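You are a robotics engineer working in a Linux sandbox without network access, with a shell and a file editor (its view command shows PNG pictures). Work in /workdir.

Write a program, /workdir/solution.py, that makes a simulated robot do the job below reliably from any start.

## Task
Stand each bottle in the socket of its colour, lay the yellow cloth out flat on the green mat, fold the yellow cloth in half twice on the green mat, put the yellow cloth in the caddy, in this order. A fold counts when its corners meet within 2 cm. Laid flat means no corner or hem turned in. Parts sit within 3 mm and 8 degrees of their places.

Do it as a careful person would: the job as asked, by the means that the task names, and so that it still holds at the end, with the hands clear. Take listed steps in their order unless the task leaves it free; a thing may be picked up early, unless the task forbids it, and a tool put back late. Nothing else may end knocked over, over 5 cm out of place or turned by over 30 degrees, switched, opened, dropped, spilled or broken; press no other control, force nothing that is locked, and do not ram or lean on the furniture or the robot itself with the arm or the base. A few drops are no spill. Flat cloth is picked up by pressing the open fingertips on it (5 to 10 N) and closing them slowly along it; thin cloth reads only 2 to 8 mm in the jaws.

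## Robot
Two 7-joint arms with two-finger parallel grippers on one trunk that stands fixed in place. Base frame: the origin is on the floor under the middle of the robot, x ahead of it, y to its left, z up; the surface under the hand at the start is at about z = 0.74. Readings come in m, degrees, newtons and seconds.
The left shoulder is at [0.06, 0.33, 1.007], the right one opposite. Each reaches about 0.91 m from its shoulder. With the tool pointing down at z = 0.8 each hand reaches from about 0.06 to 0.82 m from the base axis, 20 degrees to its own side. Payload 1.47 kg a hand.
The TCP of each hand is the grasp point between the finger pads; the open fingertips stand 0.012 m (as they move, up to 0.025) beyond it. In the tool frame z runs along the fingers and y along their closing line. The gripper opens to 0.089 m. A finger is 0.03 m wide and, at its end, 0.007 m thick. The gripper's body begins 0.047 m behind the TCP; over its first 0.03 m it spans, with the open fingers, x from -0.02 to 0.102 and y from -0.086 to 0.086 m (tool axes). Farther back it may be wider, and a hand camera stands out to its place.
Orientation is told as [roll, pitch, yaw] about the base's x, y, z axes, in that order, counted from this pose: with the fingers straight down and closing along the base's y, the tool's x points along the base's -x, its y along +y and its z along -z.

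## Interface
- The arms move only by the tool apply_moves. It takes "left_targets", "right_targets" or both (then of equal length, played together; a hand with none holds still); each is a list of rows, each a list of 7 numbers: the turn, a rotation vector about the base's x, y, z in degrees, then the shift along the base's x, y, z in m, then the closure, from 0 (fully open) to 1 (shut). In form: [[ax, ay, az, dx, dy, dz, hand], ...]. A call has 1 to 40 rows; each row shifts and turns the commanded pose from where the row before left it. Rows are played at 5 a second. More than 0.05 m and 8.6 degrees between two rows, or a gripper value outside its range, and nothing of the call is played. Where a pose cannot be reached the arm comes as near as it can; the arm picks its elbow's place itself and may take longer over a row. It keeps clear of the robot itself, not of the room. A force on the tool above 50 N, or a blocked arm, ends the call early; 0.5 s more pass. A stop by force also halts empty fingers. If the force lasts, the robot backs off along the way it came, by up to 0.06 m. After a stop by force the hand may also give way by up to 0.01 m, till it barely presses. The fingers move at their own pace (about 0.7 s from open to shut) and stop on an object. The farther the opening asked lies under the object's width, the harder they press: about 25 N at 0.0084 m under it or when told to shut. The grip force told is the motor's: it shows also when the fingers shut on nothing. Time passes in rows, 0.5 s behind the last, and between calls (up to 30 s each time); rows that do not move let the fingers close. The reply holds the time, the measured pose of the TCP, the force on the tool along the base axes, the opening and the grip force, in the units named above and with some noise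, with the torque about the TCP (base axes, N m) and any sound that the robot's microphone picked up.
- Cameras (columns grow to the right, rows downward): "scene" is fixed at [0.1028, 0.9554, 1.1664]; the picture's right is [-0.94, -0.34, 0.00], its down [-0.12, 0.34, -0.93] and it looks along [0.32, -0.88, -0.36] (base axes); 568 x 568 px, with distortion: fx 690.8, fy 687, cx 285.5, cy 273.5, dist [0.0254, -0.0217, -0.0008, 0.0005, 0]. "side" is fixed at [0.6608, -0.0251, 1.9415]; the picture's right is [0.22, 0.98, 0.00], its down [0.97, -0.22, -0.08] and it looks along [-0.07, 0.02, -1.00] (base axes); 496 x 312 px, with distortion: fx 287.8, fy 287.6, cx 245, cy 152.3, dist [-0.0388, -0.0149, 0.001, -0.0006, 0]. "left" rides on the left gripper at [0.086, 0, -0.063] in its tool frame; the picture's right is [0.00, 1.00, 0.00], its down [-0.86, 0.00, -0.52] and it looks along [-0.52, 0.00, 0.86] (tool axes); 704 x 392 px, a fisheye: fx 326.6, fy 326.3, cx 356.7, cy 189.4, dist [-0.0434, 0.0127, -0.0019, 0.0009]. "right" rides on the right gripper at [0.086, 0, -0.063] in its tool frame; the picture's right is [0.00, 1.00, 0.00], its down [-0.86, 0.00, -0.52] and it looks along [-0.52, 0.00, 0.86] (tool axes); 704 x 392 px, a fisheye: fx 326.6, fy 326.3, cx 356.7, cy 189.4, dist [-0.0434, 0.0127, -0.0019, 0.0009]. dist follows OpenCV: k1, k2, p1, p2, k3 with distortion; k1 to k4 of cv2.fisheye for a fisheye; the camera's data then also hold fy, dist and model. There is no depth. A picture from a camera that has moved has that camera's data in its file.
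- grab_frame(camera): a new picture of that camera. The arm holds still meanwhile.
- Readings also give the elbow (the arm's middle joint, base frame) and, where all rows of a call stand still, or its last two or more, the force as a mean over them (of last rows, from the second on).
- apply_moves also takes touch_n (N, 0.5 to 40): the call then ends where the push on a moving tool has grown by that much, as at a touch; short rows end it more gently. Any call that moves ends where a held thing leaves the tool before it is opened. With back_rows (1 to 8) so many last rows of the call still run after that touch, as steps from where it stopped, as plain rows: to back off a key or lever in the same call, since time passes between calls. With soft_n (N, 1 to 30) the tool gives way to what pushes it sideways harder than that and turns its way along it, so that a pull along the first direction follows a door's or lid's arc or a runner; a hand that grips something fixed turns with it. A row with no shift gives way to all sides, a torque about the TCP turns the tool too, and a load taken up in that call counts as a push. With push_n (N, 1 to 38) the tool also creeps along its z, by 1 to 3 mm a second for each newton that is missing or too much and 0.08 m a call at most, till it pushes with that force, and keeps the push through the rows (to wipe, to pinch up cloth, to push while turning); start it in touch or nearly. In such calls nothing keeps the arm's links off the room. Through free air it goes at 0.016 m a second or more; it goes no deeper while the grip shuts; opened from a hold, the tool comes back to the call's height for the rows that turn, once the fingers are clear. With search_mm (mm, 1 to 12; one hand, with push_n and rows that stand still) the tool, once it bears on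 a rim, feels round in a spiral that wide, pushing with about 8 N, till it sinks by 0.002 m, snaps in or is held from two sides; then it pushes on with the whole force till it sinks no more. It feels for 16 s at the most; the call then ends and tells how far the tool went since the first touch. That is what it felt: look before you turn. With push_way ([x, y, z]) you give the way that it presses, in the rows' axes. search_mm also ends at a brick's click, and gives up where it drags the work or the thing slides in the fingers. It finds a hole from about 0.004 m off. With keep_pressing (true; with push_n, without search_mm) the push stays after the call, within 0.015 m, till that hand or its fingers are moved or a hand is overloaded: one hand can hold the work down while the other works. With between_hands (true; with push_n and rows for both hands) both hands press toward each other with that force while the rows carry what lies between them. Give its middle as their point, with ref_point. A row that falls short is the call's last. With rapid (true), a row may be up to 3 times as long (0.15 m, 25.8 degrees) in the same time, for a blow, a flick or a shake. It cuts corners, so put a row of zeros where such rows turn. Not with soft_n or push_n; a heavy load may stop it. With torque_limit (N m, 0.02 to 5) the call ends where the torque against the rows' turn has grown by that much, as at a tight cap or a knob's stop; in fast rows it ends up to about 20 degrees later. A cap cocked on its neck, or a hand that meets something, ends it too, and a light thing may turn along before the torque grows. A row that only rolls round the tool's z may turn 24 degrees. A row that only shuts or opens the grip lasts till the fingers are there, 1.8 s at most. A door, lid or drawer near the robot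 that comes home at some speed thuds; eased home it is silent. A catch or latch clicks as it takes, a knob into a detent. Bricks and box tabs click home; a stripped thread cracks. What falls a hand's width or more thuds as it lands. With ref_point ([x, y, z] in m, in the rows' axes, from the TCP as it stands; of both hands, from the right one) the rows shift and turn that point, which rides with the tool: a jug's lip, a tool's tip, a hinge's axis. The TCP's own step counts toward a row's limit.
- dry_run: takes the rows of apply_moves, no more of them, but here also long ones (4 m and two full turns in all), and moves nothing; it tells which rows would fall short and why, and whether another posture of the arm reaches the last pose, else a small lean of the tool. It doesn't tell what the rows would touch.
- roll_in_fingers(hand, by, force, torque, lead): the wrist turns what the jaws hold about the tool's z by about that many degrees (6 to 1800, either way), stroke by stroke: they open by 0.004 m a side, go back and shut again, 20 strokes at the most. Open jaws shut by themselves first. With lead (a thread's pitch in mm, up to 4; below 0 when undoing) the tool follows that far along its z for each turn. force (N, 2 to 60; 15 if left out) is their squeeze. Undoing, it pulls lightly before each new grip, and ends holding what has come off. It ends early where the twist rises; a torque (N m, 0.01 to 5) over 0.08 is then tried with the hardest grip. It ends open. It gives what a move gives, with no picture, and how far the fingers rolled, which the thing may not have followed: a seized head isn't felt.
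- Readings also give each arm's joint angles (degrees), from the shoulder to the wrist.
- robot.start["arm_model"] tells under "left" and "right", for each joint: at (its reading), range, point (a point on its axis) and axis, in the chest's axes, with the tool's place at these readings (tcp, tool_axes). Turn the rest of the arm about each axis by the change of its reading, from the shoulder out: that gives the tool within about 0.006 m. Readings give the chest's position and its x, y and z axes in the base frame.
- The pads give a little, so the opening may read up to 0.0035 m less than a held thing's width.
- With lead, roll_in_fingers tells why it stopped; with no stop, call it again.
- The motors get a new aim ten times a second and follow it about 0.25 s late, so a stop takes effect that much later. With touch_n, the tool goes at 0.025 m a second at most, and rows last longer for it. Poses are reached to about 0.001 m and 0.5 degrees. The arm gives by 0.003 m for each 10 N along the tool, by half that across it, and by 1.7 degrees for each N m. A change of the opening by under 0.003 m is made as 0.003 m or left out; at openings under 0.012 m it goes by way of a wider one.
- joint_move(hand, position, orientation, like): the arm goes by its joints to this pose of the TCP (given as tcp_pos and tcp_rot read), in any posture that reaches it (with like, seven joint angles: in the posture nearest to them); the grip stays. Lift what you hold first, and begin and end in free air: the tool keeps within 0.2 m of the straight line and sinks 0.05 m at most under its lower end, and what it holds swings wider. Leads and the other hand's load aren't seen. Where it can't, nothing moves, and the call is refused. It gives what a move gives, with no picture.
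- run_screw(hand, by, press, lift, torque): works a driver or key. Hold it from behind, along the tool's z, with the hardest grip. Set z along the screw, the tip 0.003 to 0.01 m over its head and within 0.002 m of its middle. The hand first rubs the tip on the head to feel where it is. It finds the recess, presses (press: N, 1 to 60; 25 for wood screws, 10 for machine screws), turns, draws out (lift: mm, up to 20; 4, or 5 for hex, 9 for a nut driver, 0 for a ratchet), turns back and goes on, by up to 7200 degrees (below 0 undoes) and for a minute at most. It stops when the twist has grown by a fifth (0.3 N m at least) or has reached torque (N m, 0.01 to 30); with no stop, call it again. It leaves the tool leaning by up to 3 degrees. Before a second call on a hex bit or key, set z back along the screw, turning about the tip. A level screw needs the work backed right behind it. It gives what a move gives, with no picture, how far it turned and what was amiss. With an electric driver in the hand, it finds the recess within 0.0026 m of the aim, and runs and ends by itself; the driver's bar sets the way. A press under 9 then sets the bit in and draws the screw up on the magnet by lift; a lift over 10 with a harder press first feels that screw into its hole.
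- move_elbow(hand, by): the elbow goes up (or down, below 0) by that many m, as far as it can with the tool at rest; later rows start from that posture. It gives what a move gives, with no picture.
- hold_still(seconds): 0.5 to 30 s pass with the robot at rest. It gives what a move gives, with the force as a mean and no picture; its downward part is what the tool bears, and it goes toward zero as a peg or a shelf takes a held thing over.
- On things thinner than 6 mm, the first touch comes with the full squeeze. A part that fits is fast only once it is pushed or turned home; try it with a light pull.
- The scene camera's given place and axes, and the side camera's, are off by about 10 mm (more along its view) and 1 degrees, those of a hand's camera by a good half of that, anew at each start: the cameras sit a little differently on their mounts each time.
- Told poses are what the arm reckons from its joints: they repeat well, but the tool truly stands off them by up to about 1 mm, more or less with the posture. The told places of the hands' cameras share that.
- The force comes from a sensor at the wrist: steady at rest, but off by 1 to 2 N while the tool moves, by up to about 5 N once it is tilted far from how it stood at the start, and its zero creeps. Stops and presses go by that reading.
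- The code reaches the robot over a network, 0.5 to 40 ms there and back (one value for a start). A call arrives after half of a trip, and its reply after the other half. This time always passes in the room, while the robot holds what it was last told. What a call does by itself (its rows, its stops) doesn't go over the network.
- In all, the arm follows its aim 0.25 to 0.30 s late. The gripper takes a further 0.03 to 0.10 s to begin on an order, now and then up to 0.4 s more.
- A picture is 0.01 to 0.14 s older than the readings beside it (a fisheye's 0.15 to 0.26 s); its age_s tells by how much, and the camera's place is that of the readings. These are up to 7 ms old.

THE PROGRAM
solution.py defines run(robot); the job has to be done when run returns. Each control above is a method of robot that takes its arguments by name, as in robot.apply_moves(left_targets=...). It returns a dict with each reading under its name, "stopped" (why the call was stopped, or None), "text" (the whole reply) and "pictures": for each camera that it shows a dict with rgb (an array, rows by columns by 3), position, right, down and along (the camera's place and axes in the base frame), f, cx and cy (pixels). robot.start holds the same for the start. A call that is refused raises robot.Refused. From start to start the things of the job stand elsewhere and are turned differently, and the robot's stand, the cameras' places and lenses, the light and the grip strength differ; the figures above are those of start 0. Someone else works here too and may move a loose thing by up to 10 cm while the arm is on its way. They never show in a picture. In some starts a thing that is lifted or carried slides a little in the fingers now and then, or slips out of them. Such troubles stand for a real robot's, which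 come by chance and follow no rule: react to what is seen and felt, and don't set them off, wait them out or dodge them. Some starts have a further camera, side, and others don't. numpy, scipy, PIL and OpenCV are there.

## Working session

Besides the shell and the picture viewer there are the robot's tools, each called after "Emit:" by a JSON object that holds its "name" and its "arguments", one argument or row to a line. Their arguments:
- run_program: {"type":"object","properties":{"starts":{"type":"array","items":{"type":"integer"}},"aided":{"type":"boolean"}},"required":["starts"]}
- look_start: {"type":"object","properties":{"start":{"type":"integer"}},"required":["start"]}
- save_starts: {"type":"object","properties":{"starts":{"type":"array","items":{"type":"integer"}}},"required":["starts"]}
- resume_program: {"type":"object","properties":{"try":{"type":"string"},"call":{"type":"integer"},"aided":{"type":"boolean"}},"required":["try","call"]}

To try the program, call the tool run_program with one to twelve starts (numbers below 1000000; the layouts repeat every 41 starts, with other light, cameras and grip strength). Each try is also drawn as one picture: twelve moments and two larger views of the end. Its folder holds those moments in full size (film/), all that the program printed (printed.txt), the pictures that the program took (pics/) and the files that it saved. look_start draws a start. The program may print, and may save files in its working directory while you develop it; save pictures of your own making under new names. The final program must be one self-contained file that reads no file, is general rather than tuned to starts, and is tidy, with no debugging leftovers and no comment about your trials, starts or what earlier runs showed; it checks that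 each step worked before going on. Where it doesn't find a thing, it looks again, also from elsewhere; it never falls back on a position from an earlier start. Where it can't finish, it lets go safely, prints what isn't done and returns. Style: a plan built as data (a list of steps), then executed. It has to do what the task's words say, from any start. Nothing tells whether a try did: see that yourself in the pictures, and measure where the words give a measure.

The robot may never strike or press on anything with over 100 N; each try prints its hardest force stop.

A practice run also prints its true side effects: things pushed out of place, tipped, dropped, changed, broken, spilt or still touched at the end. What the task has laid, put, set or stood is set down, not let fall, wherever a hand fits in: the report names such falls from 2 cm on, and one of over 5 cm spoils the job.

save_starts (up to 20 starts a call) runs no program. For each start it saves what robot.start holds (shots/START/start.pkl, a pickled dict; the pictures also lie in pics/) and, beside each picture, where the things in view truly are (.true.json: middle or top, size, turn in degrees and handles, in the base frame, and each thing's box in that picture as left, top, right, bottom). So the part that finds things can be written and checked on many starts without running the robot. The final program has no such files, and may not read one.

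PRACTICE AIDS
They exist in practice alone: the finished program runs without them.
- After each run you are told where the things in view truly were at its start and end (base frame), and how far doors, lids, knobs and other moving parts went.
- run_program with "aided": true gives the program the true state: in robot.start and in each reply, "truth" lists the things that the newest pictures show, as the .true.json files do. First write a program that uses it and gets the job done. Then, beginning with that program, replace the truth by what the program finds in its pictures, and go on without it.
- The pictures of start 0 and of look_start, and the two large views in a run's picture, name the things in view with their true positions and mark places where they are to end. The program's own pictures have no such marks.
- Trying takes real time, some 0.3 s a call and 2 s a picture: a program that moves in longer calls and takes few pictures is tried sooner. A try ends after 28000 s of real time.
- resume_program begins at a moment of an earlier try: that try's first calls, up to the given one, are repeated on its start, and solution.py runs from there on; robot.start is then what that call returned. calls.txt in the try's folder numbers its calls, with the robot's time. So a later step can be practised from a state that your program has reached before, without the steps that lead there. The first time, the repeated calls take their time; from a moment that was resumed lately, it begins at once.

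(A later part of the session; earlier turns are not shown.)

```bash
cd /workdir/dev; cat src/10_core.py
```

```text
"""Stand the bottles in their sockets, spread the cloth, fold it twice and put it in the caddy."""
from collections import Counter
from contextlib import suppress
from dataclasses import dataclass, field, replace
from itertools import permutations
from typing import Callable

import cv2
import numpy as np
from scipy import ndimage
from scipy.optimize import least_squares
from scipy.spatial.transform import Rotation

TABLE = 0.74
UP = np.array([0.0, 0.0, 1.0])
HANDS = ("left", "right")
SIDE = {"left": 1, "right": -1}
OTHER = {"left": "right", "right": "left"}
SHOULDER = {"left": np.array([0.06, 0.33, 1.007]), "right": np.array([0.06, -0.33, 1.007])}
ELBOW_IN = {"left": 0.42, "right": 0.17}    # how far to its side each elbow stays, unless the hand reaches across
ELBOW_OUT = {"left": 0.6, "right": 0.40}    # and how far it may swing
ELBOW_LOW = 1.02                            # with the elbow that high the forearm clears the bottles
JOINT_MARGINS = (30, 6, 45, 6, 6, 6, 6)     # how far from its ends each joint is kept
HOVER = 0.145                               # fingertips that high clear every bottle
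OPEN = 0.089
TIP = 0.025                                 # from the TCP to the tips of the shut fingers
FINGERS_DOWN = np.diag([-1.0, 1.0, -1.0])


class Trouble(Exception):
    """A step did not come out as it should."""


# ---------------------------------------------------------------- geometry

def vec(*values):
    return np.array(values, float)


def norm(v):
    return np.linalg.norm(v, axis=-1)


def unit(v):
    v = np.asarray(v, float)
    return v / np.maximum(norm(v), 1e-12)[..., None]


def heading(degrees):
    a = np.radians(degrees)
    return np.stack([np.cos(a), np.sin(a)], axis=-1)


def bearing(v):
    return float(np.degrees(np.arctan2(v[1], v[0])))


def across(v):
    """The level vector a quarter turn to the left of v."""
    return np.stack([-v[..., 1], v[..., 0]], axis=-1)


def turned(points, degrees):
    c, s = heading(degrees)
    return np.asarray(points, float) @ np.array([[c, s], [-s, c]])


def at(xy, height=0.0):
    """Points that far above the table."""
    xy = np.asarray(xy, float)[..., :2]
    return np.concatenate([xy, np.zeros(xy.shape[:-1] + (1,)) + TABLE + height], axis=-1)


def wrap(degrees, middle=0.0):
    return (degrees - middle + 180.0) % 360.0 - 180.0 + middle


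def to_segment(points, a, b):
    """Distances of points from the segment a-b."""
    t = np.clip((points - a) @ (b - a) / max((b - a) @ (b - a), 1e-12), 0, 1)
    return norm(points - a - t[..., None] * (b - a))


def tilt(lean):
    """The turn that points downward fingers toward this level way, by its length in degrees."""
    return Rotation.from_rotvec([lean[1], -lean[0], 0.0], degrees=True)


@dataclass
class Pose:
    """Place of the shut fingertips, turn about the vertical, the level way in which the
    fingers lean (its length in degrees) and the opening (None: as it is)."""
    tip: np.ndarray
    yaw: float
    lean: np.ndarray = field(default_factory=lambda: np.zeros(2))
    gap: float = None

    @classmethod
    def of(cls, tip, turn, near_yaw, gap=None):
        """The pose of a hand turned so from fingers down; its yaw is counted near the one given."""
        along = turn.apply(-UP)
        lean = unit(along[:2]) * np.degrees(np.arccos(np.clip(-along[2], -1, 1)))
        return cls(tip, wrap(bearing((tilt(-lean) * turn).apply([1.0, 0.0, 0.0])), near_yaw), lean, gap)

    @property
    def turn(self):
        return tilt(self.lean) * Rotation.from_euler("z", self.yaw, degrees=True)

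    @property
    def axes(self):
        return self.turn.as_matrix() @ FINGERS_DOWN

    @property
    def tcp(self):
        return self.tip - TIP * self.axes[:, 2]

    def shifted(self, by, **changes):
        return replace(self, tip=self.tip + by, **changes)

    def toward(self, other, t):
        return Pose(self.tip + t * (other.tip - self.tip), self.yaw + t * (other.yaw - self.yaw),
                    self.lean + t * (other.lean - self.lean), self.gap + t * (other.gap - self.gap))


def extension(hand, pose):
    """The distance from the shoulder to the wrist at this pose."""
    along = pose.axes[:, 2]
    flange = pose.tcp - 0.247 * along - SHOULDER[hand]
    way = unit(flange) - 0.2 * UP
    return norm(flange - 0.076 * unit(way - along * (way @ along)))


def slack(hand, pose):
    """How much farther the arm could stretch or fold at this pose."""
    length = extension(hand, pose)
    return min(0.632 - length, length - 0.18)


def reachable(hand, pose):
    """The pose with as little lean, away from the shoulder or toward it, added as the arm needs."""
    outward = unit(pose.tip[:2] - SHOULDER[hand][:2]) * np.sign(extension(hand, pose) - 0.4)
    for extra in range(60):
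        leaning = replace(pose, lean=pose.lean + extra * outward)
        if slack(hand, leaning) > 0:
            break
    return leaning


def gripper_boxes(gap):
    """Boxes that hold one half of the gripper, in the tool's axes."""
    half = (gap or 0.0) / 2
    return np.array([((-0.015, half, -0.030), (0.015, half + 0.011, TIP)),
                     ((-0.016, half, -0.047), (0.016, half + 0.030, -0.030)),
                     ((-0.020, 0.0, -0.130), (0.020, half + 0.048, -0.047)),
                     ((-0.038, 0.0, -0.300), (0.038, 0.055, -0.050)),
                     ((0.0, 0.0, -0.130), (0.105, 0.030, -0.047)),
                     ((-0.062, 0.0, -0.130), (0.0, 0.030, -0.083))])


def gripper_points(pose):
    """Points all over the gripper at this pose."""
    shares = np.moveaxis(np.mgrid[0:1:3j, 0:1:2j, 0:1:4j], 0, -1).reshape(-1, 1, 3)
    low, high = np.moveaxis(gripper_boxes(pose.gap), 1, 0)
    points = (low + shares * (high - low)).reshape(-1, 3)
    return pose.tcp + np.vstack([points, points * (1, -1, 1)]) @ pose.axes.T


def clearance(pose, points):
    """The least distance between the gripper at this pose and these points."""
    q = (points - pose.tcp) @ pose.axes
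    q[:, 1] = abs(q[:, 1])
    boxes = gripper_boxes(pose.gap)
    beyond = np.maximum(boxes[:, 0] - q[:, None], q[:, None] - boxes[:, 1])
    return float((norm(beyond.clip(0)) + beyond.max(axis=2).clip(None, 0)).min(initial=1.0))


def easy_yaw(hand, tip):
    """The yaw at which the last joint stands in the middle of its range."""
    return bearing(tip[:2] - SHOULDER[hand][:2]) + 180.0 * SIDE[hand]


def yaw_fits(hand, pose, margin=15.0):
    return abs(pose.yaw - easy_yaw(hand, pose.tip)) < 180.0 - margin


# ---------------------------------------------------------------- cameras

MAT_RGB = vec(104, 120, 97)


def white_balance(rgb):
    """The gains that give the mat, the greenest of the picture's large patches, its usual colour."""
    pixels = cv2.blur(rgb.astype(np.float32), (5, 5))[::3, ::3].reshape(-1, 3)
    pixels = pixels[(pixels.min(axis=1) > 25) & (pixels.max(axis=1) < 245)] / MAT_RGB
    tints = np.log(pixels[:, ::2] / pixels[:, 1:2])
    counts = ndimage.gaussian_filter(np.histogram2d(*tints.T, bins=50, range=[(-0.5, 0.5)] * 2)[0], 1.0)
    greenest = np.argwhere((counts == ndimage.maximum_filter(counts, 5)) & (counts >= 0.25 * counts.max()))[0]
    red, blue = np.median(tints[norm(tints + 0.49 - 0.02 * greenest) < 0.05], axis=0)
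    return np.exp(-vec(red, 0, blue))


class View:
    """A picture with its camera. mount corrects the told camera: a turn and a shift in its axes."""

    def __init__(self, picture, mount, gains):
        self.rgb = np.ascontiguousarray(np.uint8((picture["rgb"] * gains).round().clip(0, 255)))
        u, _, vt = np.linalg.svd(np.array([picture[k] for k in ("right", "down", "along")], float).T)
        self.told_axes, self.told_place = u @ vt, np.array(picture["position"], float)
        self.focus = vec(picture["f"], picture.get("fy", picture["f"]))
        self.centre = vec(picture["cx"], picture["cy"])
        self.dist = np.array(picture["dist"], float)
        self.mount = mount
        hsv = cv2.cvtColor(cv2.GaussianBlur(self.rgb, (0, 0), 0.7).astype(np.float32) / 255, cv2.COLOR_RGB2HSV)
        self.hue, self.sat, self.val = cv2.split(hsv)
        self.mat = (abs(self.hue - 118) < 52) & (self.sat > 0.08) & (self.sat < 0.36) & (self.val > 0.2)
        self.mat_rgb = np.median(self.rgb[self.mat], axis=0) if self.mat.sum() > 2000 else MAT_RGB
        self.mat_level = min(self.mat_rgb.max() / 255, 0.55)
        self.glare = ndimage.maximum_filter(picture["rgb"][..., 0], 3) > 250

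    @property
    def axes(self):
        return self.told_axes @ Rotation.from_rotvec(self.mount[:3]).as_matrix()

    @property
    def place(self):
        return self.told_place + self.told_axes @ self.mount[3:]

    def project(self, points):
        q = (np.asarray(points, float) - self.place) @ self.axes
        r = np.hypot(q[..., 0], q[..., 1]) + 1e-12
        t = np.minimum(np.arctan2(r, q[..., 2]), 1.6)
        stretch = t * (1 + t * t * np.polyval(self.dist[::-1], t * t)) / r
        return q[..., :2] * stretch[..., None] * self.focus + self.centre

    def rays(self, pixels):
        n = (np.asarray(pixels, float) - self.centre) / self.focus
        t = seen = np.maximum(norm(n), 1e-9)
        for _ in range(6):
            t = seen / (1 + t * t * np.polyval(self.dist[::-1], t * t))
        q = np.concatenate([n * (np.sin(t) / seen)[..., None], np.cos(t)[..., None]], axis=-1)
        return q @ self.axes.T

    def hit(self, pixels, height=0.0):
        rays = self.rays(pixels)
        return self.place + rays * ((TABLE + height - self.place[2]) / rays[..., 2])[..., None]

    def inside(self, pixels):
        rows, columns = self.hue.shape
        return ((pixels > 2) & (pixels < (columns - 3, rows - 3))).all(axis=-1) & (norm(pixels - self.centre) < 340)

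    def clear(self, pixels):
        """Which pixels lie inside and are not hidden by the hand's own, nearly shut fingers."""
        below = pixels[..., 1] - self.centre[1] - 20
        wedge = (below > 0) & (abs(pixels[..., 0] - self.centre[0]) < 70 + 0.5 * below + 2 * (below - 110).clip(0))
        return self.inside(pixels) & ~wedge

    def tones(self):
        """How much more red and how much less blue than the mat each pixel is."""
        tone = np.log((cv2.GaussianBlur(self.rgb.astype(np.float32), (0, 0), 0.7) + 4) / (self.mat_rgb + 4))
        return tone[..., 0] - tone[..., 1], tone[..., 1] - tone[..., 2]

    def colour(self, hue):
        """How much each pixel is of that strong hue (None: white), from 0 to 1. Overexposed orange looks yellower."""
        if hue is None:
            grey = self.val * (1 - self.sat)
            around = cv2.morphologyEx(grey, cv2.MORPH_OPEN, np.ones((81, 81), np.uint8))
            bright = np.clip((grey / np.clip(1.8 * around, 0.7 * self.mat_level, self.mat_level) - 0.85) / 0.25, 0, 1)
            return bright * np.clip((0.36 - self.sat) / 0.08, 0, 1) * ~self.mat
        off, width, least = wrap(self.hue - hue), 19, 0.38
        if 15 < hue < 60:
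            off, width, least = off - self.glare * off.clip(0, 12), 11, 0.58 - 0.06 * self.glare
        return np.clip((width - abs(off)) / 4, 0, 1) * np.clip((self.sat - least) / 0.08, 0, 1) * (self.val > 0.1)


def sample(image, pixels):
    """The image at these pixels (any shape of at least two axes); 0 outside."""
    if not pixels.size:
        return np.zeros(pixels.shape[:-1] + image.shape[2:])
    grid = pixels.reshape(-1, pixels.shape[-2], 2).astype(np.float32)
    out = cv2.remap(image.astype(np.float32), grid[..., 0], grid[..., 1], cv2.INTER_LINEAR)
    return out.reshape(pixels.shape[:-1] + image.shape[2:])


class Grid:
    """A level raster over the table: rows along x, columns along y."""

    def __init__(self, low, high, cell):
        self.low, self.cell = np.asarray(low, float), cell
        self.shape = tuple(int(n) for n in np.round((np.asarray(high) - self.low) / cell))
        self.xy = self.low + cell * np.moveaxis(np.indices(self.shape), 0, -1)

    def index(self, xy):
        return (np.asarray(xy)[..., :2] - self.low) / self.cell

    def read(self, image, xy, outside=0.0):
        index = np.moveaxis(self.index(xy), -1, 0)
        values = ndimage.map_coordinates(image.astype(float), index.reshape(2, -1), order=1, cval=outside)
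        return values.reshape(index.shape[1:])

    def ring_mean(self, image, inner, outer):
        n = int(outer / self.cell) + 1
        r = self.cell * np.hypot(*np.mgrid[-n:n + 1, -n:n + 1])
        kernel = ((r >= inner) & (r <= outer)).astype(np.float32)
        return cv2.filter2D(image.astype(np.float32), -1, kernel / kernel.sum())

    def peak(self, image):
        index = np.unravel_index(np.argmax(image), self.shape)
        return self.xy[index].copy(), float(image[index])


# ---------------------------------------------------------------- arms

class Chain:
    """An arm's joints, to foresee which postures a way of the hand leads through."""

    def __init__(self, hand, model, chest):
        self.hand = hand
        self.zero, self.range = np.array(model["at"]), np.array(model["range"])
        self.points, self.lines = np.array(model["point"]) + chest, unit(model["axis"])
        self.tcp, self.axes = np.array(model["tcp"]) + chest, np.array(model["tool_axes"]).T

    def solve(self, angles):
        """The TCP, the tool's axes, the Jacobian, and the places of the elbow and of its housing."""
        turn, shift, points, lines = np.eye(3), np.zeros(3), [], []
        for point, line, angle in zip(self.points, self.lines, np.radians(angles - self.zero)):
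            points.append(turn @ point + shift)
            lines.append(turn @ line)
            turn = turn @ cv2.Rodrigues(line * angle)[0]
            shift = points[-1] - turn @ point
        tcp = turn @ self.tcp + shift
        jacobian = np.hstack([np.cross(lines, tcp - np.array(points)), lines]).T
        return tcp, turn @ self.axes, jacobian, np.array([points[3], points[3] - 0.095 * lines[3]])

    def track(self, angles, tcp, axes):
        for _ in range(2):
            here, turn, jacobian, _ = self.solve(angles)
            miss = np.append(tcp - here, cv2.Rodrigues(axes @ turn.T)[0])
            angles = angles + np.degrees(jacobian.T @ np.linalg.solve(jacobian @ jacobian.T + 1e-5 * np.eye(6), miss))
        return angles

    def swivels(self, start, stray):
        """Other postures for the same pose of the tool, that the joints reach with the tool sinking little and straying that far at most."""
        tcp, axes = self.solve(start)[:2]
        mirrored = self.track(wrap(start * vec(1, -1, 1, 1, 1, 1, 1) + vec(180, 0, 180, 0, 0, 0, 0)), tcp, axes)
        ends = [(angles, sign * np.linalg.svd(self.solve(angles)[2])[2][-1]) for angles in (start, mirrored) for sign in (1, -1)]
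        for _ in range(24):
            for k, (angles, way) in enumerate(ends):
                free = np.linalg.svd(self.solve(angles)[2])[2][-1]
                way = free * np.sign(free @ way)
                ends[k] = angles, _ = self.track(angles + 12 * way, tcp, axes), way
                strays = np.array([self.solve(start + t * (angles - start))[0] - tcp for t in (0.25, 0.5, 0.75)])
                if norm(strays).max() < stray and -strays[:, 2].min() < max(tcp[2] - TIP - TABLE - HOVER, 0.008):
                    yield angles

    def strains(self, angles, path):
        """For each pose: above 0 where a joint comes to its end, or the elbow too far in, out or down."""
        side = SIDE[self.hand]
        for pose in path:
            angles = self.track(angles, pose.tcp, pose.axes)
            beyond = (np.maximum(angles - self.range[:, 1], self.range[:, 0] - angles) + JOINT_MARGINS).max()
            elbow = self.solve(angles)[3]
            inward = min(ELBOW_IN[self.hand], 0.2 + (0.5 if side > 0 else -0.4) * pose.tcp[1]) - side * elbow[0, 1]
            outward = (side * elbow[:, 1]).max() - ELBOW_OUT[self.hand]
            yield max(outward, 0.3 * inward, ELBOW_LOW - elbow[:, 2].min(), 0.001 * beyond)

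    def rate(self, angles, path):
        """For how many poses of the path the arm stays unstrained, and how much it has to spare just after them."""
        worst = np.maximum.accumulate(list(self.strains(angles, path)))
        count = int((worst <= 0).sum() * (worst[:3].max() <= 0))
        return count, -worst[min(count + 2, len(path) - 1)]

    def best_posture(self, angles, path, stray):
        """The posture from which the arm gets farthest along the path unstrained (None: this one)."""
        best, rating = None, self.rate(angles, path)
        if rating[0] < len(path):
            rating = (rating[0], rating[1] + 0.005)
            for other in self.swivels(angles, stray):
                rating, best = max((rating, best), (self.rate(other, path), other), key=lambda option: option[0])
                if rating > (len(path), 0.015):
                    break
        return best


def between(start, goal, count):
    goal = replace(goal, gap=start.gap) if goal.gap is None else goal
    return [start.toward(goal, k / count) for k in range(1, count + 1)]


def rows_needed(start, goal, step, turn):
    swing = np.hypot(goal.yaw - start.yaw, norm(goal.lean - start.lean))
    return max(1, int(np.ceil(max(norm(goal.tip - start.tip) / step, swing / turn))))


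class Arms:
    """Moves the hands through poses and takes their pictures."""

    def __init__(self, robot):
        self.robot, self.reply = robot, robot.start
        self.asked_gap = {h: 0.0 if self.reply[h + "_finger_force"] > 2 else min(self.gap(h), OPEN) for h in HANDS}
        self.mount, self.gains = {h: np.zeros(6) for h in HANDS}, {}
        self.chain = {h: Chain(h, robot.start["arm_model"][h], robot.start["chest position"]) for h in HANDS}

    def angles(self, hand):
        return np.array(self.reply[hand + "_joint angles"])

    def gap(self, hand):
        return self.reply[hand + "_finger_gap"]

    def holds(self, hand):
        return self.asked_gap[hand] == 0 and self.gap(hand) > 0.0005

    def pose(self, hand):
        turn = Rotation.from_euler("xyz", self.reply[hand + "_tcp_rot"], degrees=True)
        tip = np.array(self.reply[hand + "_tcp_pos"]) + TIP * turn.apply(-UP)
        return Pose.of(tip, turn, easy_yaw(hand, tip) + SIDE[hand] * self.angles(hand)[6], self.asked_gap[hand])

    @property
    def touched(self):
        return "as was asked" in self.reply["text"]

    @property
    def lost(self):
        return "left the tool" in self.reply["text"]

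    def play(self, rows, **options):
        """Plays rows (turn, shift, opening) for each hand, until they end or are stopped."""
        count = len(next(iter(rows.values())))
        for first in range(0, count, 40):
            part = {h: r[first:first + 40] for h, r in rows.items()}
            targets = {h + "_targets": [[*map(float, row[:6]), float(np.clip(1 - row[6] / OPEN, 0, 1))] for row in r]
                       for h, r in part.items()}
            self.reply = self.robot.apply_moves(**targets, **options)
            self.asked_gap.update({h: r[-1][6] for h, r in part.items()})
            if self.reply["stopped"]:
                if not (self.touched or self.lost or "search_mm" in options):
                    raise Trouble(self.reply["stopped"])
                return
            if "would meet" in self.reply["text"] or "out of reach" in self.reply["text"]:
                raise Trouble("an arm fell short of its way")

    def paths(self, ways, step, turn):
        """The poses, row by row and all hands in step, from where the hands are through their ways."""
        ways = {h: w if isinstance(w, list) else [w] for h, w in ways.items()}
        paths = {h: [self.pose(h)] for h in ways}
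        for goals in zip(*ways.values()):
            count = max(rows_needed(paths[h][-1], goal, step, turn) for h, goal in zip(ways, goals))
            for h, goal in zip(ways, goals):
                paths[h] += between(paths[h][-1], goal, count)
        return paths

    def follow(self, paths, rest=0, **options):
        rows = {h: [[*Rotation.from_matrix(b.axes @ a.axes.T).as_rotvec(degrees=True), *(b.tcp - a.tcp), b.gap]
                    for a, b in zip(path, path[1:])] for h, path in paths.items()}
        self.play({h: r + [[0] * 6 + [r[-1][6]]] * rest for h, r in rows.items()}, **options)

    def go(self, ways, step=0.04, turn=7.5, **options):
        """Takes each hand through its poses, and rests for so many rows."""
        self.follow(self.paths(ways, step, turn), **options)

    def meets(self, hand, pose, force, step=0.005):
        """Goes to the pose, feeling for things in the way. A touch counts when a second try confirms it."""
        for _ in range(2):
            self.go({hand: pose}, step=step, touch_n=force)
            if not self.touched:
                return False
        return True

    def tuck(self, hand, way, stray=0.09):
        """In free air: swings the elbow to where it stays tucked in along that way. Tells for how many rows it may go on."""
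        chain, path = self.chain[hand], self.paths({hand: way}, 0.05, 12)[hand][1:]
        posture = chain.best_posture(self.angles(hand), path, stray)
        if posture is not None:
            with suppress(self.robot.Refused):
                self.reply = self.robot.joint_move(hand=hand, position=self.reply[hand + "_tcp_pos"],
                                                   orientation=self.reply[hand + "_tcp_rot"], like=posture.tolist())
        worst = np.maximum.accumulate(list(chain.strains(self.angles(hand), path)))
        return int(max((worst <= 0).sum(), (worst[:3] < 0.02).sum(), 1))

    def travel(self, ways, rest=0):
        """go, for empty hands in free air: in as many legs as it takes to keep the elbows tucked in."""
        paths = self.paths(ways, 0.04, 7.5)
        while len(next(iter(paths.values()))) > 1:
            count = min(self.tuck(hand, path[1:]) for hand, path in paths.items())
            last = count + 1 >= len(next(iter(paths.values())))
            self.follow({h: path[:count + 1] for h, path in paths.items()}, rest=rest * last)
            paths = {h: path[count:] for h, path in paths.items()}

    def set_gap(self, hands, gap, rest=0):
        self.play({h: [[0] * 6 + [gap]] * (1 + rest) for h in hands})

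    def look(self, hand):
        picture = self.robot.grab_frame(camera=hand)["pictures"][hand]
        if hand not in self.gains:
            self.gains[hand] = white_balance(picture["rgb"])
        return View(picture, self.mount[hand], self.gains[hand])

    def viewpoint(self, hand, xy, height, yaw, lean=22.0, gap=OPEN):
        """A pose, the fingers that high, from which the hand's camera looks at xy."""
        pose = Pose(at(xy, height), yaw, -lean * heading(yaw), gap)
        for _ in range(3):
            leaning = reachable(hand, pose)
            camera = leaning.tcp + leaning.axes @ vec(0.086, 0, -0.063)
            along = leaning.axes @ vec(-0.45, 0, 0.89)
            miss = np.asarray(xy) - (camera + along * (TABLE - camera[2]) / along[2])[:2]
            pose = pose.shifted(np.append(0.7 * miss, 0))
        return reachable(hand, pose)
```

```bash
cd /workdir/dev; cat src/25_cloth.py src/30_job.py; cat q11.py | head -80
```

```text
# ---------------------------------------------------------------- seeing the mat and the cloth

CLOTH = 0.31                                # the length of the cloth's hems
MAT = vec(0.54, 0.75)


def largest(mask):
    labels, count = ndimage.label(mask)
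    return labels == 1 + np.argmax(np.bincount(labels.ravel(), minlength=2)[1:]) if count else mask


def find_mat(views):
    """The mat's near right and far left corners, by its near and left edges, or None."""
    grid = Grid((0.1, -0.5), (1.0, 0.7), 0.003)
    seen = np.zeros(grid.shape, bool)
    for view in views:
        red, yellow = view.tones()
        pixels = view.project(at(grid.xy))
        seen |= (sample(np.hypot(red, yellow) < 0.09, pixels) > 0.5) & view.inside(pixels)
    xy = grid.xy[largest(ndimage.binary_opening(seen, iterations=3))]
    if len(xy) * grid.cell ** 2 < 0.08:
        return None
    near_right = vec(np.percentile(xy[:, 0], 0.5) - 0.002, np.percentile(xy[:, 1], 99.5) + 0.002 - MAT[1])
    return near_right, near_right + MAT


def yellow_share(view, xy, radius):
    """How much of the mat round xy shows yellow."""
    spots = xy + radius * np.linspace(0.2, 1, 5)[:, None, None] * heading(np.arange(0, 360, 30))
    return float((sample(view.tones()[1], view.project(at(spots))) > 0.4).mean())


def fit_line(points):
    """A point on the best line through these points, its direction from first to last, and the largest miss."""
    middle = points.mean(axis=0)
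    way = np.linalg.svd(points - middle, full_matrices=False)[2][0]
    way = way * np.sign(way @ (points[-1] - points[0]) or 1)
    return middle, way, float(abs((points - middle) @ across(way)).max())


def crossing(first, second):
    (a, u, _), (b, v, _) = first, second
    return a + u * ((b - a) @ across(v)) / (u @ across(v) or 1e-9)


@dataclass
class Corner:
    """A point of the cloth's outline that may be one of its own corners."""
    place: np.ndarray
    inward: np.ndarray
    angle: float
    index: int                              # along the outline
    promise: float


class Cloth:
    """The cloth's footprint: the spots that the nearest view shows yellow, where the others roughly agree.
    jersey holds spots of the red one that lies on the mat too."""
    STEP = 0.002

    def __init__(self, views, mat, height=0.002):
        self.grid = grid = Grid((0.1, -0.35), (0.95, 0.8), 0.0015)
        on_mat = ((grid.xy > mat[0] + 0.008) & (grid.xy < mat[1] - 0.008)).all(axis=-1)
        nearest, mask, agreed = np.full(grid.shape, 9.0), np.zeros(grid.shape, bool), np.ones(grid.shape, bool)
        jersey = np.zeros(grid.shape, bool)
        for view in views:
            pixels = view.project(at(grid.xy, height))
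            red, yellow, light = (sample(image, pixels) for image in (*view.tones(), view.val))
            own = (yellow > 0.40) | ndimage.binary_erosion(on_mat & (red > 0.18) & (yellow > 0.08))
            own &= (red > 0.02) & (red < 0.34 + 0.17 * yellow) & (light > 0.1)
            distance = np.where(view.clear(pixels), norm(grid.xy - view.place[:2]), 9.0)
            mask = np.where(distance < nearest, own, mask)
            jersey = np.where(distance < nearest, on_mat & (red > 0.75) & (yellow < 0.5), jersey)
            agreed &= ndimage.binary_dilation(own | (distance > 0.5), iterations=4)
            nearest = np.minimum(nearest, distance)
        unseen = nearest > 1
        self.jersey = grid.xy[::5, ::5][largest(ndimage.binary_opening(jersey, iterations=2))[::5, ::5]]
        self.mask = ndimage.binary_fill_holes(largest(ndimage.binary_opening(mask & agreed)))
        self.area = self.mask.sum() * grid.cell ** 2
        self.found = self.area > 0.06 * CLOTH ** 2
        if self.found:
            self.whole = not (ndimage.binary_dilation(self.mask, iterations=2) & unseen).any()
            self.middle = grid.xy[self.mask].mean(axis=0)
            self.outline = self.trace()
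            back, ahead = (unit(np.roll(self.outline, k, axis=0) - self.outline) for k in (10, -10))
            self.angles = np.degrees(np.arctan2((across(ahead) * back).sum(axis=1), (ahead * back).sum(axis=1))) % 360

    def trace(self):
        """The outline in even steps, counterclockwise."""
        contour = max(cv2.findContours(np.uint8(self.mask), cv2.RETR_EXTERNAL, cv2.CHAIN_APPROX_NONE)[0], key=len)
        points = self.grid.low + self.grid.cell * contour[:, 0, ::-1]
        points = points if cv2.contourArea(np.float32(points), True) > 0 else points[::-1]
        points = ndimage.gaussian_filter1d(points, 0.8, axis=0, mode="wrap")
        points = np.vstack([points, points[:1]])
        run = np.append(0, np.cumsum(norm(np.diff(points, axis=0))))
        steps = np.arange(0, run[-1] - self.STEP / 2, self.STEP)
        return np.column_stack([np.interp(steps, run, points[:, k]) for k in (0, 1)])

    def stretch(self, index, start, end):
        """The outline between two distances from one of its points."""
        count = round(abs(end - start) / self.STEP) + 1
        return self.outline[(index + np.round(np.linspace(start, end, count) / self.STEP).astype(int)) % len(self.outline)]

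    def covers(self, xy):
        return self.grid.read(self.mask, xy) > 0.5

    def corners(self):
        """The outline's sharp, outward turns, counterclockwise."""
        angle, found = self.angles, []
        for index in np.flatnonzero((angle == ndimage.minimum_filter1d(angle, 21, mode="wrap")) & (angle < 140)):
            sides = [fit_line(self.stretch(index, 0.006 * sign, 0.04 * sign)) for sign in (1, -1)]
            opening = (bearing(sides[1][1]) - bearing(sides[0][1])) % 360
            blunt = norm(crossing(*sides) - self.outline[index]) * np.sin(np.radians(min(opening, 90) / 2))
            doubt = (max(opening - 95, 0) / 20 + max(80 - opening, 0) / 60 + min(blunt / 0.004, 2)
                     + min(max(side[2] for side in sides) / 0.004, 1))
            found.append(Corner(self.outline[index], heading(bearing(sides[0][1]) + opening / 2), opening, index, 3 - doubt))
        return found

    def hem_promise(self, first, second):
        """How much the outline from one corner on to another looks like one hem."""
        angles = np.roll(self.angles, -first.index)[:(second.index - first.index) % len(self.angles)]
        length, span = len(angles) * self.STEP, norm(second.place - first.place)
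        kinks = (abs(angles[10:-10] - 175) - 15).clip(0).sum() / 10
        return 8 * min(span, CLOTH) - 30 * max(span - CLOTH - 0.015, 0) - 15 * max(length - CLOTH - 0.02, 0) - kinks / 30

    def box(self):
        """The corners, counterclockwise, of the four straight sides that fit the outline."""
        corners = cv2.boxPoints(cv2.minAreaRect(np.float32(self.outline * 1000))).astype(float) / 1000
        corners = corners if cv2.contourArea(np.float32(corners), True) > 0 else corners[::-1]
        for reach in (0.03, 0.012):
            lines = []
            for a, b in zip(corners, np.roll(corners, -1, axis=0)):
                along, aside = (self.outline - a) @ unit(b - a), (self.outline - a) @ across(unit(b - a))
                near = np.flatnonzero((abs(along / norm(b - a) - 0.5) < 0.38) & (abs(aside) < reach))
                lines.append(fit_line(self.outline[near[np.argsort(along[near])]] if len(near) > 15 else np.array([a, b])))
            corners = np.array([crossing(lines[k - 1], lines[k]) for k in range(4)])
        return corners

    def length_way(self):
        box = self.box()
        return unit(max(box - np.roll(box, 1, axis=0), key=norm))

    def flaw(self):
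        """How far the outline is off its box at the worst."""
        box = self.box()
        rim = np.vstack([np.linspace(a, b, 100, endpoint=False) for a, b in zip(box, np.roll(box, -1, axis=0))])
        apart = norm(rim[:, None] - self.outline)
        return max(apart.min(axis=0).max(), apart.min(axis=1).max())

    def corner_flaws(self):
        """The corners of its box, each with how far the cloth stays off it."""
        return [(corner, norm(self.outline - corner).min()) for corner in self.box()]

    def sides(self):
        """The lengths of its box's sides, the shortest first."""
        box = self.box()
        return np.sort(norm(box - np.roll(box, 1, axis=0)))

    def fits(self, width, length, under, over, flaw):
        """Whether it is a rectangle of that size, within these bounds."""
        beyond = self.sides() - (width, width, length, length)
        return self.whole and ((-under < beyond) & (beyond < over)).all() and self.flaw() < flaw


# ---------------------------------------------------------------- the job

OWN_SIDE = {"left": (0.0, 0.6), "right": (-0.3, 0.15)}     # the y's at which a hand clears the resting one
OUTLOOKS = ((0.0, 0.0), (-0.06, -0.06), (0.05, 0.05))       # where to look from next, when a look has not done


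def above(hand, pose, height=HOVER):
    return reachable(hand, replace(pose, tip=at(pose.tip, height)))


class Job:
    """What is known of the table, and the hands that work on it."""

    def __init__(self, robot):
        self.arms = Arms(robot)
        self.mat = None
        self.caddy = None
        self.home = None                    # where the caddy stood before it was slid aside
        self.bottles = {}
        self.cloth = None
        self.jersey = np.zeros((0, 2))      # spots of the red jersey that lies on the mat too
        self.aim = None                     # where the cloth is to be looked for
        self.surveys = 0
        self.spreads = []                   # the cloth's area before each spreading
        self.laid_by = []                   # where the hands let go of it after the last one
        self.touch_ups = 0                  # how often it has been smoothed since
        self.pulls = 0                      # how often it has been pulled square since
        self.folded = False                 # whether it has been laid down folded
        self.pinches = 0                    # how often the strip has been pinched for the second fold
        self.evened = False                 # whether the corners have been evened out since
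        self.scoops = 0                     # how often the folded cloth has been scooped up

    def rest_pose(self, hand):
        tip = vec(0.36, 0.46, 0.98) if hand == "left" else vec(0.27, -0.32, 1.0)
        return Pose(tip, 180.0 * SIDE[hand], vec(0, 0), OPEN)

    def rise(self, *hands, height=0.2):
        poses = {h: self.arms.pose(h) for h in hands}
        low = {h: above(h, p, height) for h, p in poses.items() if p.tip[2] < TABLE + height - 0.005}
        if low:
            self.arms.travel(low)

    def rest(self, hand):
        if norm(self.arms.pose(hand).tip - self.rest_pose(hand).tip) > 0.02:
            self.rise(hand)
            self.arms.travel({hand: self.rest_pose(hand)})

    def look_from(self, hand, xy, height=0.2, yaw=180.0):
        self.rest(OTHER[hand])
        self.rise(hand)
        pose = self.arms.viewpoint(hand, xy, height, yaw * SIDE[hand])
        pose.tip[1] = np.clip(pose.tip[1], *OWN_SIDE[hand])
        self.arms.travel({hand: reachable(hand, pose)}, rest=2)
        return self.arms.look(hand)

    def look_with_both(self, xy, apart, gap):
        self.rise(*HANDS)
        self.arms.travel({h: self.arms.viewpoint(h, xy + vec(0, SIDE[h] * apart / 2), 0.32, 180.0 * SIDE[h], gap=gap)
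                          for h in HANDS}, rest=2)
        return [self.arms.look(h) for h in HANDS]

    def look_at_caddy(self, hand):
        """Looks where the caddy is by now and which bottles stand in their sockets."""
        self.bottles = {}
        views = [self.look_from(hand, in_caddy(self.caddy, (0.04, -0.04)), yaw=yaw) for yaw in (150, 220)]
        caddy, edges = fit_caddy(views, self.caddy)
        if edges < 120:
            raise Trouble("the caddy is not where it was")
        places = {bottle: fit_bottle(views, bottle, in_caddy(caddy, bottle.socket)) for bottle in BOTTLES}
        self.caddy, self.bottles = caddy, {bottle: xy for bottle, (xy, share) in places.items() if share > 0.35}

    def look_at_cloth(self):
        """Looks at the cloth from both hands, again and from elsewhere until all of it shows."""
        xy, self.cloth = self.mat[0] + (0.2, MAT[1] - 0.2) if self.aim is None else self.aim, None
        for aside in (*OUTLOOKS, (0.0, -0.25), (0.0, 0.0)):
            cloth = Cloth(self.look_with_both(np.clip(xy + aside, (0.34, -0.05), (0.6, 0.4)), 0.34, 0.014), self.mat)
            if len(cloth.jersey) > max(40, 0.7 * len(self.jersey)):
                self.jersey = cloth.jersey
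            if cloth.found:
                self.cloth = cloth
                self.aim = xy = cloth.middle
                if cloth.whole:
                    break
        if not self.cloth:
            raise Trouble("the cloth is not to be seen")


def survey(job):
    """Finds the mat, the caddy and the bottles, and sets the hands' cameras right by the caddy's rings."""
    aside = vec(*OUTLOOKS[job.surveys % len(OUTLOOKS)])
    job.surveys += 1
    job.bottles, job.arms.gains = {}, {}
    views = job.look_with_both(vec(0.52, 0.05) + aside, 0.4, OPEN)
    guesses = [caddy for caddy in (job.caddy, spot_caddy(views)) if caddy is not None]
    job.caddy = None
    if not guesses:
        raise Trouble("the caddy is not to be seen")
    caddy, _ = max((fit_caddy(views, guess) for guess in guesses), key=lambda fit: fit[1])
    middle = in_caddy(caddy, (0.04, -0.04)) + aside / 2
    for hand in HANDS[::-1]:
        for yaw, outward in ((250, 0.06), (165, 0.0), (85, 0.0)):
            views.append(job.look_from(hand, middle + vec(0, outward * SIDE[hand]), yaw=yaw))
    caddy, edges = fit_caddy(views, caddy, list(job.arms.mount.values()))
    job.mat = find_mat(views[:2])
    if edges < 600 or job.mat is None:
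        job.arms.mount = {hand: np.zeros(6) for hand in HANDS}
        raise Trouble("the caddy or the mat is not to be seen")
    job.caddy = caddy
    job.bottles = find_bottles(views[2:], caddy[:2], 0.3)
    if len(job.bottles) < len(BOTTLES):
        raise Trouble("a bottle is not to be seen")
import pickle,numpy as np,cv2
from sol import *
R=pickle.load(open('/tmp/quart.pkl','rb'))
for r in sorted(R,key=lambda r:r['D']):
    m=ndimage.binary_erosion(r['mask'],iterations=3); inner=ndimage.binary_erosion(r['mask'],iterations=14); o=[]
    for im in r['ims']:
        v=np.log(im[...,0].astype(np.float32)+4); w=m.astype(np.float32)
        G=lambda s:cv2.GaussianBlur(v*w,(0,0),s)/(cv2.GaussianBlur(w,(0,0),s)+1e-6)
        o.append((G(5)-G(1.3))*inner)
    a=np.mean(o,0)
    print('%s D%d f%d L%d c%d/%d/%d'%(r['f'].split('/')[-2][:3],1000*r['D'],1000*r['flaw'],1000*r['sides'][3],(a>0.03).sum(),(a>0.045).sum(),(a>0.06).sum()),end=' | ')
```

```bash
cd /workdir/dev; cat src/50_spread.py; cat q9.py | head -50
```

```text
# ---------------------------------------------------------------- handling the cloth

CORNER_GAP, CORNER_DEPTH = 0.045, 0.016
HANG = 0.35                                 # fingertips that high hold a hem with the cloth clear of the table


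def obstacles(job):
    """Points on the bottles, along the caddy's rim and on the jersey."""
    corners = caddy_corners(job.caddy)
    rim = np.vstack([np.linspace(a, b, 25) for a, b in zip(corners, np.roll(corners, -1, axis=0))])
    return np.vstack([bottle_points(job.bottles), at(rim, RIM), at(rim, RIM / 2), at(job.jersey, 0.008)])


def lane(job):
    """The y of the middle of the strip of the mat that the cloth is worked on."""
    left, right = job.mat[1][1], caddy_corners(job.caddy)[:, 1].max()
    return max(left - 0.03 - CLOTH / 2, right + 0.06 + CLOTH / 2)


def pinch_pose(hand, xy, yaw, gap, points):
    """The pose of the open fingertips on the table round xy that leans least, or None."""
    for lean in sorted(range(-36, 37, 4), key=abs):
        pose = Pose(at(xy + heading(yaw) * np.clip(lean / 15, -1, 1) * 0.008, 0.015 * abs(np.sin(np.radians(lean)))),
                    yaw, lean * heading(yaw), gap)
        if slack(hand, pose) > 0.002 and yaw_fits(hand, pose) and clearance(pose, points) > 0.004:
            return pose
    return None


def touch_down(job, poses, force):
    job.arms.go({h: p.shifted(0.003 * UP) for h, p in poses.items()}, step=0.004, touch_n=3)
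    job.arms.play({h: [[0] * 6 + [p.gap]] * 3 for h, p in poses.items()}, push_n=force, push_way=[0, 0, -1])


def press(job, poses, force, onward=()):
    """Sets the fingertips on the cloth with that force, the elbows placed for the stations that follow."""
    arms = job.arms
    if None in poses.values():
        raise Trouble("the hands can't get at the cloth")
    arms.travel({h: above(h, p) for h, p in poses.items()})
    for hand, pose in poses.items():
        arms.tuck(hand, [pose, *(station[hand] for station in onward)])
    arms.go({h: [p.shifted(0.05 * UP), p.shifted(0.014 * UP)] for h, p in poses.items()})
    touch_down(job, poses, force)


def pinch(job, poses, onward=(), toward=np.zeros(2)):
    """Presses the open fingertips on the cloth and closes them slowly along it; the one toward that way stays put."""
    press(job, poses, 7.5, onward)
    gaps = (*np.arange(max(p.gap for p in poses.values()) - 0.004, 0.011, -0.004), 0.0)
    rows = [[0, 0, 0, *(toward * (0.002 if gap else 0.004)), 0, gap] for gap in gaps]
    job.arms.play({h: rows for h in poses}, push_n=7.5, push_way=[0, 0, -1])
    if not all(job.arms.holds(h) for h in poses):
        raise Trouble("the fingers missed the cloth")


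def carry(job, stations, **options):
    """Takes the hands that hold the cloth through these stations."""
    hands = list(stations[0])
    job.arms.go({h: [reachable(h, replace(s[h], gap=0.0)) for s in stations] for h in hands}, **options)
    if job.arms.lost or not all(job.arms.holds(h) for h in hands):
        raise Trouble("the cloth slipped from the fingers")


def drape(job, hand):
    """Lifts the cloth clear with one hand and lays it down lengthwise in the lane."""
    pose, near, y = job.arms.pose(hand), job.mat[0][0], lane(job) - 0.08 * (hand == "right")
    tips = (at(pose.tip, max(pose.tip[2] - TABLE, 0.3)), at((near + 0.06, y), 0.47), at((near + 0.09, y), 0.34),
            at((near + 0.3, y + 0.02), 0.025))
    job.aim, job.laid_by = vec(near + 0.17, y), []
    carry(job, [{hand: Pose(tip, pose.yaw)} for tip in tips], step=0.03)
    job.arms.set_gap([hand], 0.03, rest=1)


# ---------------------------------------------------------------- spreading the cloth

@dataclass
class Grasp:
    """Both hands' poses at two corners of the cloth, and their yaws once it hangs between them."""
    poses: dict
    yaws: dict
    corners: tuple
    worth: float


def corner_poses(hand, corner, turn, points):
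    """Ways to pinch a corner that is then to be turned by about so much: (cost, pose, yaw at the end)."""
    for end in (90.0 * SIDE[hand], 270.0 * SIDE[hand]):
        for skew in (0, -15, 15, -30, 30):
            centre = corner.place + CORNER_DEPTH * corner.inward
            pose = pinch_pose(hand, centre, end - turn + skew, CORNER_GAP, points)
            if pose:
                yield abs(skew) / 60 + (norm(pose.lean) / 36) ** 2 + 0.3 * (abs(end) > 180), pose, end


def plan_grasp(job, cloth):
    """The most promising two corners that the hands can pinch, or None. A hem that is turned in stays so unless a long side is taken."""
    points, corners = obstacles(job), [c for c in cloth.corners() if c.promise > -1]
    turned_in = cloth.area > 0.72 * CLOTH ** 2 and cloth.sides() @ (-1, -1, 1, 1) > 0.036
    shunned, options = across(cloth.length_way()) * turned_in, []
    for first, second in permutations(corners, 2):
        held = [any(norm(corner.place - xy) < 0.07 for xy in job.laid_by) for corner in (first, second)]
        worth = first.promise + second.promise + cloth.hem_promise(first, second) - 4 * all(held)
        worth -= 4 * abs(unit(second.place - first.place) @ shunned)
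        options += [(worth, first, second, 1), (worth - 1.0, second, first, -1)]
    best = None
    for worth, right, left, face in sorted(options, key=lambda o: -o[0]):
        swing = wrap(90 - bearing(left.place - right.place))
        if abs(swing) > 115 or (best and worth < best.worth):
            continue
        ways = []
        for hand, corner in zip(HANDS, (left, right)):
            turn = swing + wrap(90 + 90 * face - bearing(corner.inward) - swing, -45 * face * SIDE[hand])
            ways.append(list(corner_poses(hand, corner, turn, points)))
        for (a, p, p_end), (b, q, q_end) in sorted(((x, y) for x in ways[0] for y in ways[1]), key=lambda w: w[0][0] + w[1][0]):
            if min(clearance(p, gripper_points(q)), clearance(q, gripper_points(p))) > 0.02:
                value = worth - a - b - (swing / 115) ** 2
                if not best or value > best.worth:
                    best = Grasp({"left": p, "right": q}, {"left": p_end, "right": q_end}, (left, right), value)
                break
    return best


def between_hands(yaws, x, y, span, height, turn=0, roll=0, lean=0):
    """Poses for the hands that hold a hem across the table: turned outward, leaning inward and back."""
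    return {h: reachable(h, Pose(at((x, y + SIDE[h] * span / 2), height), yaws[h] + SIDE[h] * turn,
                                 vec(-lean, -SIDE[h] * roll), 0.0)) for h in HANDS}


def spread(job, grasp):
    """Lifts the cloth by two corners, draws it taut, and pulls it onto the table over the front edge."""
    arms, near, y = job.arms, job.mat[0][0], lane(job)
    pinch(job, grasp.poses, [between_hands(grasp.yaws, 0.40, y, span, HANG, roll=28) for span in (0.2, 0.38)])
    hem = grasp.poses["left"].tip - grasp.poses["right"].tip
    eased = {h: arms.pose(h).shifted(-0.015 * SIDE[h] * unit(hem)) for h in HANDS}
    carry(job, [{h: p.shifted(lift * UP) for h, p in eased.items()} for lift in (0.02, 0.08)], step=0.03)
    span = np.clip(norm(hem) - 0.04, 0.19, 0.3)
    carry(job, [between_hands(grasp.yaws, 0.40, y, span, HANG, roll=28)])
    carry(job, [between_hands(grasp.yaws, 0.40, y, 0.44, HANG, roll=28)], step=0.003, touch_n=2)
    span = norm(arms.pose("left").tip - arms.pose("right").tip) - 0.008
    y += max(span - CLOTH, 0) / 3
    depth = CLOTH + 0.042 if span < CLOTH + 0.02 else 0.8 * CLOTH
    job.aim = vec(near + depth - CLOTH / 2, y)
    stations = [(-0.05, HANG - 0.03, 0, 28, 0), (-0.05, min(depth, CLOTH) - 0.10, 0, 28, 0), (0.07, 0.11, 20, 20, 5),
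                (depth - 0.10, 0.06, 40, 10, -5), (depth - 0.02, 0.03, 45, 0, -25), (depth - 0.03, 0.014, 45, 0, -30)]
    carry(job, [between_hands(grasp.yaws, near + x, y, span, *rest) for x, *rest in stations], step=0.03)
    job.laid_by = [arms.pose(h).tip[:2] for h in HANDS]
    arms.set_gap(HANDS, 0.04, rest=1)
    arms.go({h: reachable(h, arms.pose(h).shifted(0.06 * UP)) for h in HANDS}, step=0.02)


def shake_out(job, corners, depth, gap):
    """Lifts the cloth by the first of these corners that a hand gets at, else by its middle, and lays it down anew."""
    points = obstacles(job)
    spots = [(c.place + depth * c.inward, bearing(c.inward)) for c in corners]
    spots += [(job.cloth.middle, way) for way in (0, 45, 90, 135)]
    poses = ((hand, pinch_pose(hand, xy, wrap(way + 90 + flip, 180 * SIDE[hand]), gap, points))
             for xy, way in spots for hand in HANDS for flip in (0, 180))
    hand, pose = next(((h, p) for h, p in poses if p), ("left", None))
    job.rest(OTHER[hand])
    pinch(job, {hand: pose})
    drape(job, hand)


def unfold(job):
    """Takes the top layer alone, by a narrow pinch at the loose corner, so that the folds fall open."""
    job.folded, job.spreads = False, []
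    shake_out(job, sorted(job.cloth.corners(), key=lambda c: c.place[0]), 0.028, 0.03)


def draw(job, shift):
    """Presses on the two leading corners and draws the cloth that far, so that the others trail out flat."""
    cloth, box, points = job.cloth, job.cloth.box(), obstacles(job)
    spots = [corner + 0.035 * unit(cloth.middle - corner) for corner in box[np.argsort(-box @ shift)[:2]]]
    spots.sort(key=lambda spot: -spot @ (0.5, 1))
    poses = {}
    for hand, xy in zip(HANDS, spots):
        options = (pinch_pose(hand, xy, (90 + turn) * SIDE[hand], 0.0, points) for turn in (0, 30, -30, 60, 90))
        poses[hand] = next(filter(None, options), None)
    press(job, poses, 3)
    job.aim = cloth.middle + shift
    job.arms.play({h: [[0, 0, 0, *(shift / 8), 0, 0]] * 8 for h in HANDS}, push_n=3, push_way=[0, 0, -1])


def iron(job, corner, flaw):
    """Holds the cloth down with one fingertip while the other one, as the hand opens, strokes a corner out."""
    arms, inward, points = job.arms, unit(job.cloth.middle - corner), obstacles(job)
    stroke = min(2 * flaw + 0.028, 0.072)
    holding, yaws = corner + (stroke + 0.014) * inward, bearing(inward) + np.arange(-630, 631, 180)
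    ends = ((hand, pinch_pose(hand, holding - (0.012 + stroke) / 2 * inward, yaw, 0.012 + stroke, points))
            for hand in HANDS for yaw in sorted(yaws, key=lambda y: abs(y - arms.pose(hand).yaw)))
    hand, end = next(((h, p) for h, p in ends if p), ("left", None))
    job.rest(OTHER[hand])
    job.rise(hand, height=HOVER)
    press(job, {hand: end and end.shifted(np.append(stroke / 2 * inward, 0), gap=0.012)}, 6)
    rows = [[0, 0, 0, *(-0.002 * inward), 0, gap] for gap in np.arange(0.016, end.gap + 0.001, 0.004)]
    arms.play({hand: rows}, push_n=6, push_way=[0, 0, -1])


def flatten(job):
    """Does what brings the cloth nearer to lying flat."""
    cloth = job.cloth
    if job.folded and cloth.area < 0.7 * CLOTH ** 2:
        return unfold(job)
    nearly_flat = cloth.fits(CLOTH, CLOTH, 0.025, 0.02, 0.045)
    if nearly_flat and not on_mat(job) and job.touch_ups < 5:
        job.touch_ups += 1
        return draw(job, (job.mat[0] + 0.012 - cloth.box().min(axis=0)).clip(0) - (cloth.box().max(axis=0) + 0.012 - job.mat[1]).clip(0))
    if nearly_flat and job.touch_ups < 3:
        job.touch_ups += 1
        flawed = [(corner, flaw) for corner, flaw in cloth.corner_flaws() if flaw > 0.007]
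        room = min(cloth.box()[:, 0].min() - job.mat[0][0] - 0.015, 0.045)
        if room > 0.012 and job.touch_ups == 1:
            draw(job, vec(-room, 0))
        else:
            for corner, flaw in flawed:
                iron(job, corner, flaw)
        return
    if cloth.area > 0.93 * CLOTH ** 2:
        job.laid_by = []
    job.touch_ups = job.pulls = 0
    job.spreads.append(cloth.area)
    stuck = len(job.spreads) > 3 and max(job.spreads[-3:]) < min(job.spreads[-4] + 0.03 * CLOTH ** 2, 0.93 * CLOTH ** 2)
    grasp = None if stuck else plan_grasp(job, cloth)
    if grasp:
        spread(job, grasp)
    else:
        corners = sorted(cloth.corners(), key=lambda c: -c.promise)
        job.spreads += [0.0] * 3
        shake_out(job, corners[len(job.spreads) % max(len(corners), 1):], CORNER_DEPTH, CORNER_GAP)


def on_mat(job):
    box = job.cloth.box()
    return ((box > job.mat[0] - 0.008) & (box < job.mat[1] + 0.008)).all()


def lies_flat(job):
    """The more has been tried, the less is asked of the corners' tips."""
    flaw = 0.008 + 0.001 * job.touch_ups + min(0.001 * len(job.spreads), 0.005)
    return on_mat(job) and job.cloth.fits(CLOTH, CLOTH, 0.010, 0.014, flaw)


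def skew(cloth):
    """The ends of the shorter diagonal of the cloth's box, the left one first, and by how much it is shorter."""
    box = cloth.box()
    short, long = sorted((box[[k, k + 2]] for k in (0, 1)), key=lambda ends: norm(ends[0] - ends[1]))
    return short[np.argsort(-short[:, 1])], norm(long[0] - long[1]) - norm(short[0] - short[1])


def pull_square(job):
    """Presses on both ends of the shorter diagonal and draws them apart."""
    (ends, lack), points = skew(job.cloth), obstacles(job)
    way, poses = unit(ends[0] - ends[1]), {}
    for hand, end in zip(HANDS, ends):
        xy = end - 0.05 * SIDE[hand] * way
        options = (pinch_pose(hand, xy, easy_yaw(hand, xy) + turn, 0.0, points) for turn in (0, 30, -30, 60, -60))
        poses[hand] = next(filter(None, options), None)
    job.pulls += 1
    press(job, poses, 4)
    stroke = (0.7 * lack + 0.009) / 2
    job.arms.play({h: [[0, 0, 0, *(SIDE[h] * way * stroke / 6), 0, 0]] * 6 for h in HANDS}, push_n=4, push_way=[0, 0, -1])


def lies_square(job):
    return lies_flat(job) and skew(job.cloth)[1] < 0.005 + 0.002 * job.pulls
import pickle,glob,os,numpy as np
from sol import *
from multiprocessing import Pool
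def tc(d):
    t=d.get('truth'); t=t.get('things',t) if isinstance(t,dict) else t
    return next((x for x in t or [] if x['name']=='yellow cloth'),None)
def one(r):
    out=[]; fs=sorted(glob.glob(r+'/v*.pkl')); prev=None
    for f in (fs[26:] if len(fs)>26 else fs):
        d=pickle.load(open(f,'rb')); c=tc(d)
        if c and prev and prev['hand']=='left' and d['hand']=='right' and abs(prev['t']-d['t'])<1 and 0.22<c['lies_open']<0.31:
            K=np.array(c['own_corners']); D=norm(K[:,None]-K).max()
            if D<0.07: out.append((f,D,K,prev,d))
        prev=d
    res=[]
    for f,D,K,a,b in out:
        V=[View(x['picture'],x['mount'],x.get('gains',1)) for x in (a,b)]
        cl=Cloth(V,(vec(0.2,-0.3),vec(0.2,-0.3)))
        if not cl.found: continue
        g=Grid(cl.middle-0.125,cl.middle+0.125,0.001)
        res.append(dict(f=f,D=D,K=K,sides=cl.sides(),flaw=cl.flaw(),box=cl.box(),outline=cl.outline,g=g,mask=cl.covers(g.xy),ims=[sample(v.rgb,v.project(at(g.xy,0.006))).astype(np.uint8) for v in V]))
    return res
if __name__=='__main__':
    runs=[r for r in sorted(glob.glob('/workdir/runs/*')) if r.split('/')[-1]>'075']
    with Pool(2) as P: R=sum(P.map(one,runs),[])
    pickle.dump(R,open('/tmp/quart.pkl','wb')); print(len(R),sum(r['D']<0.02 for r in R))
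```

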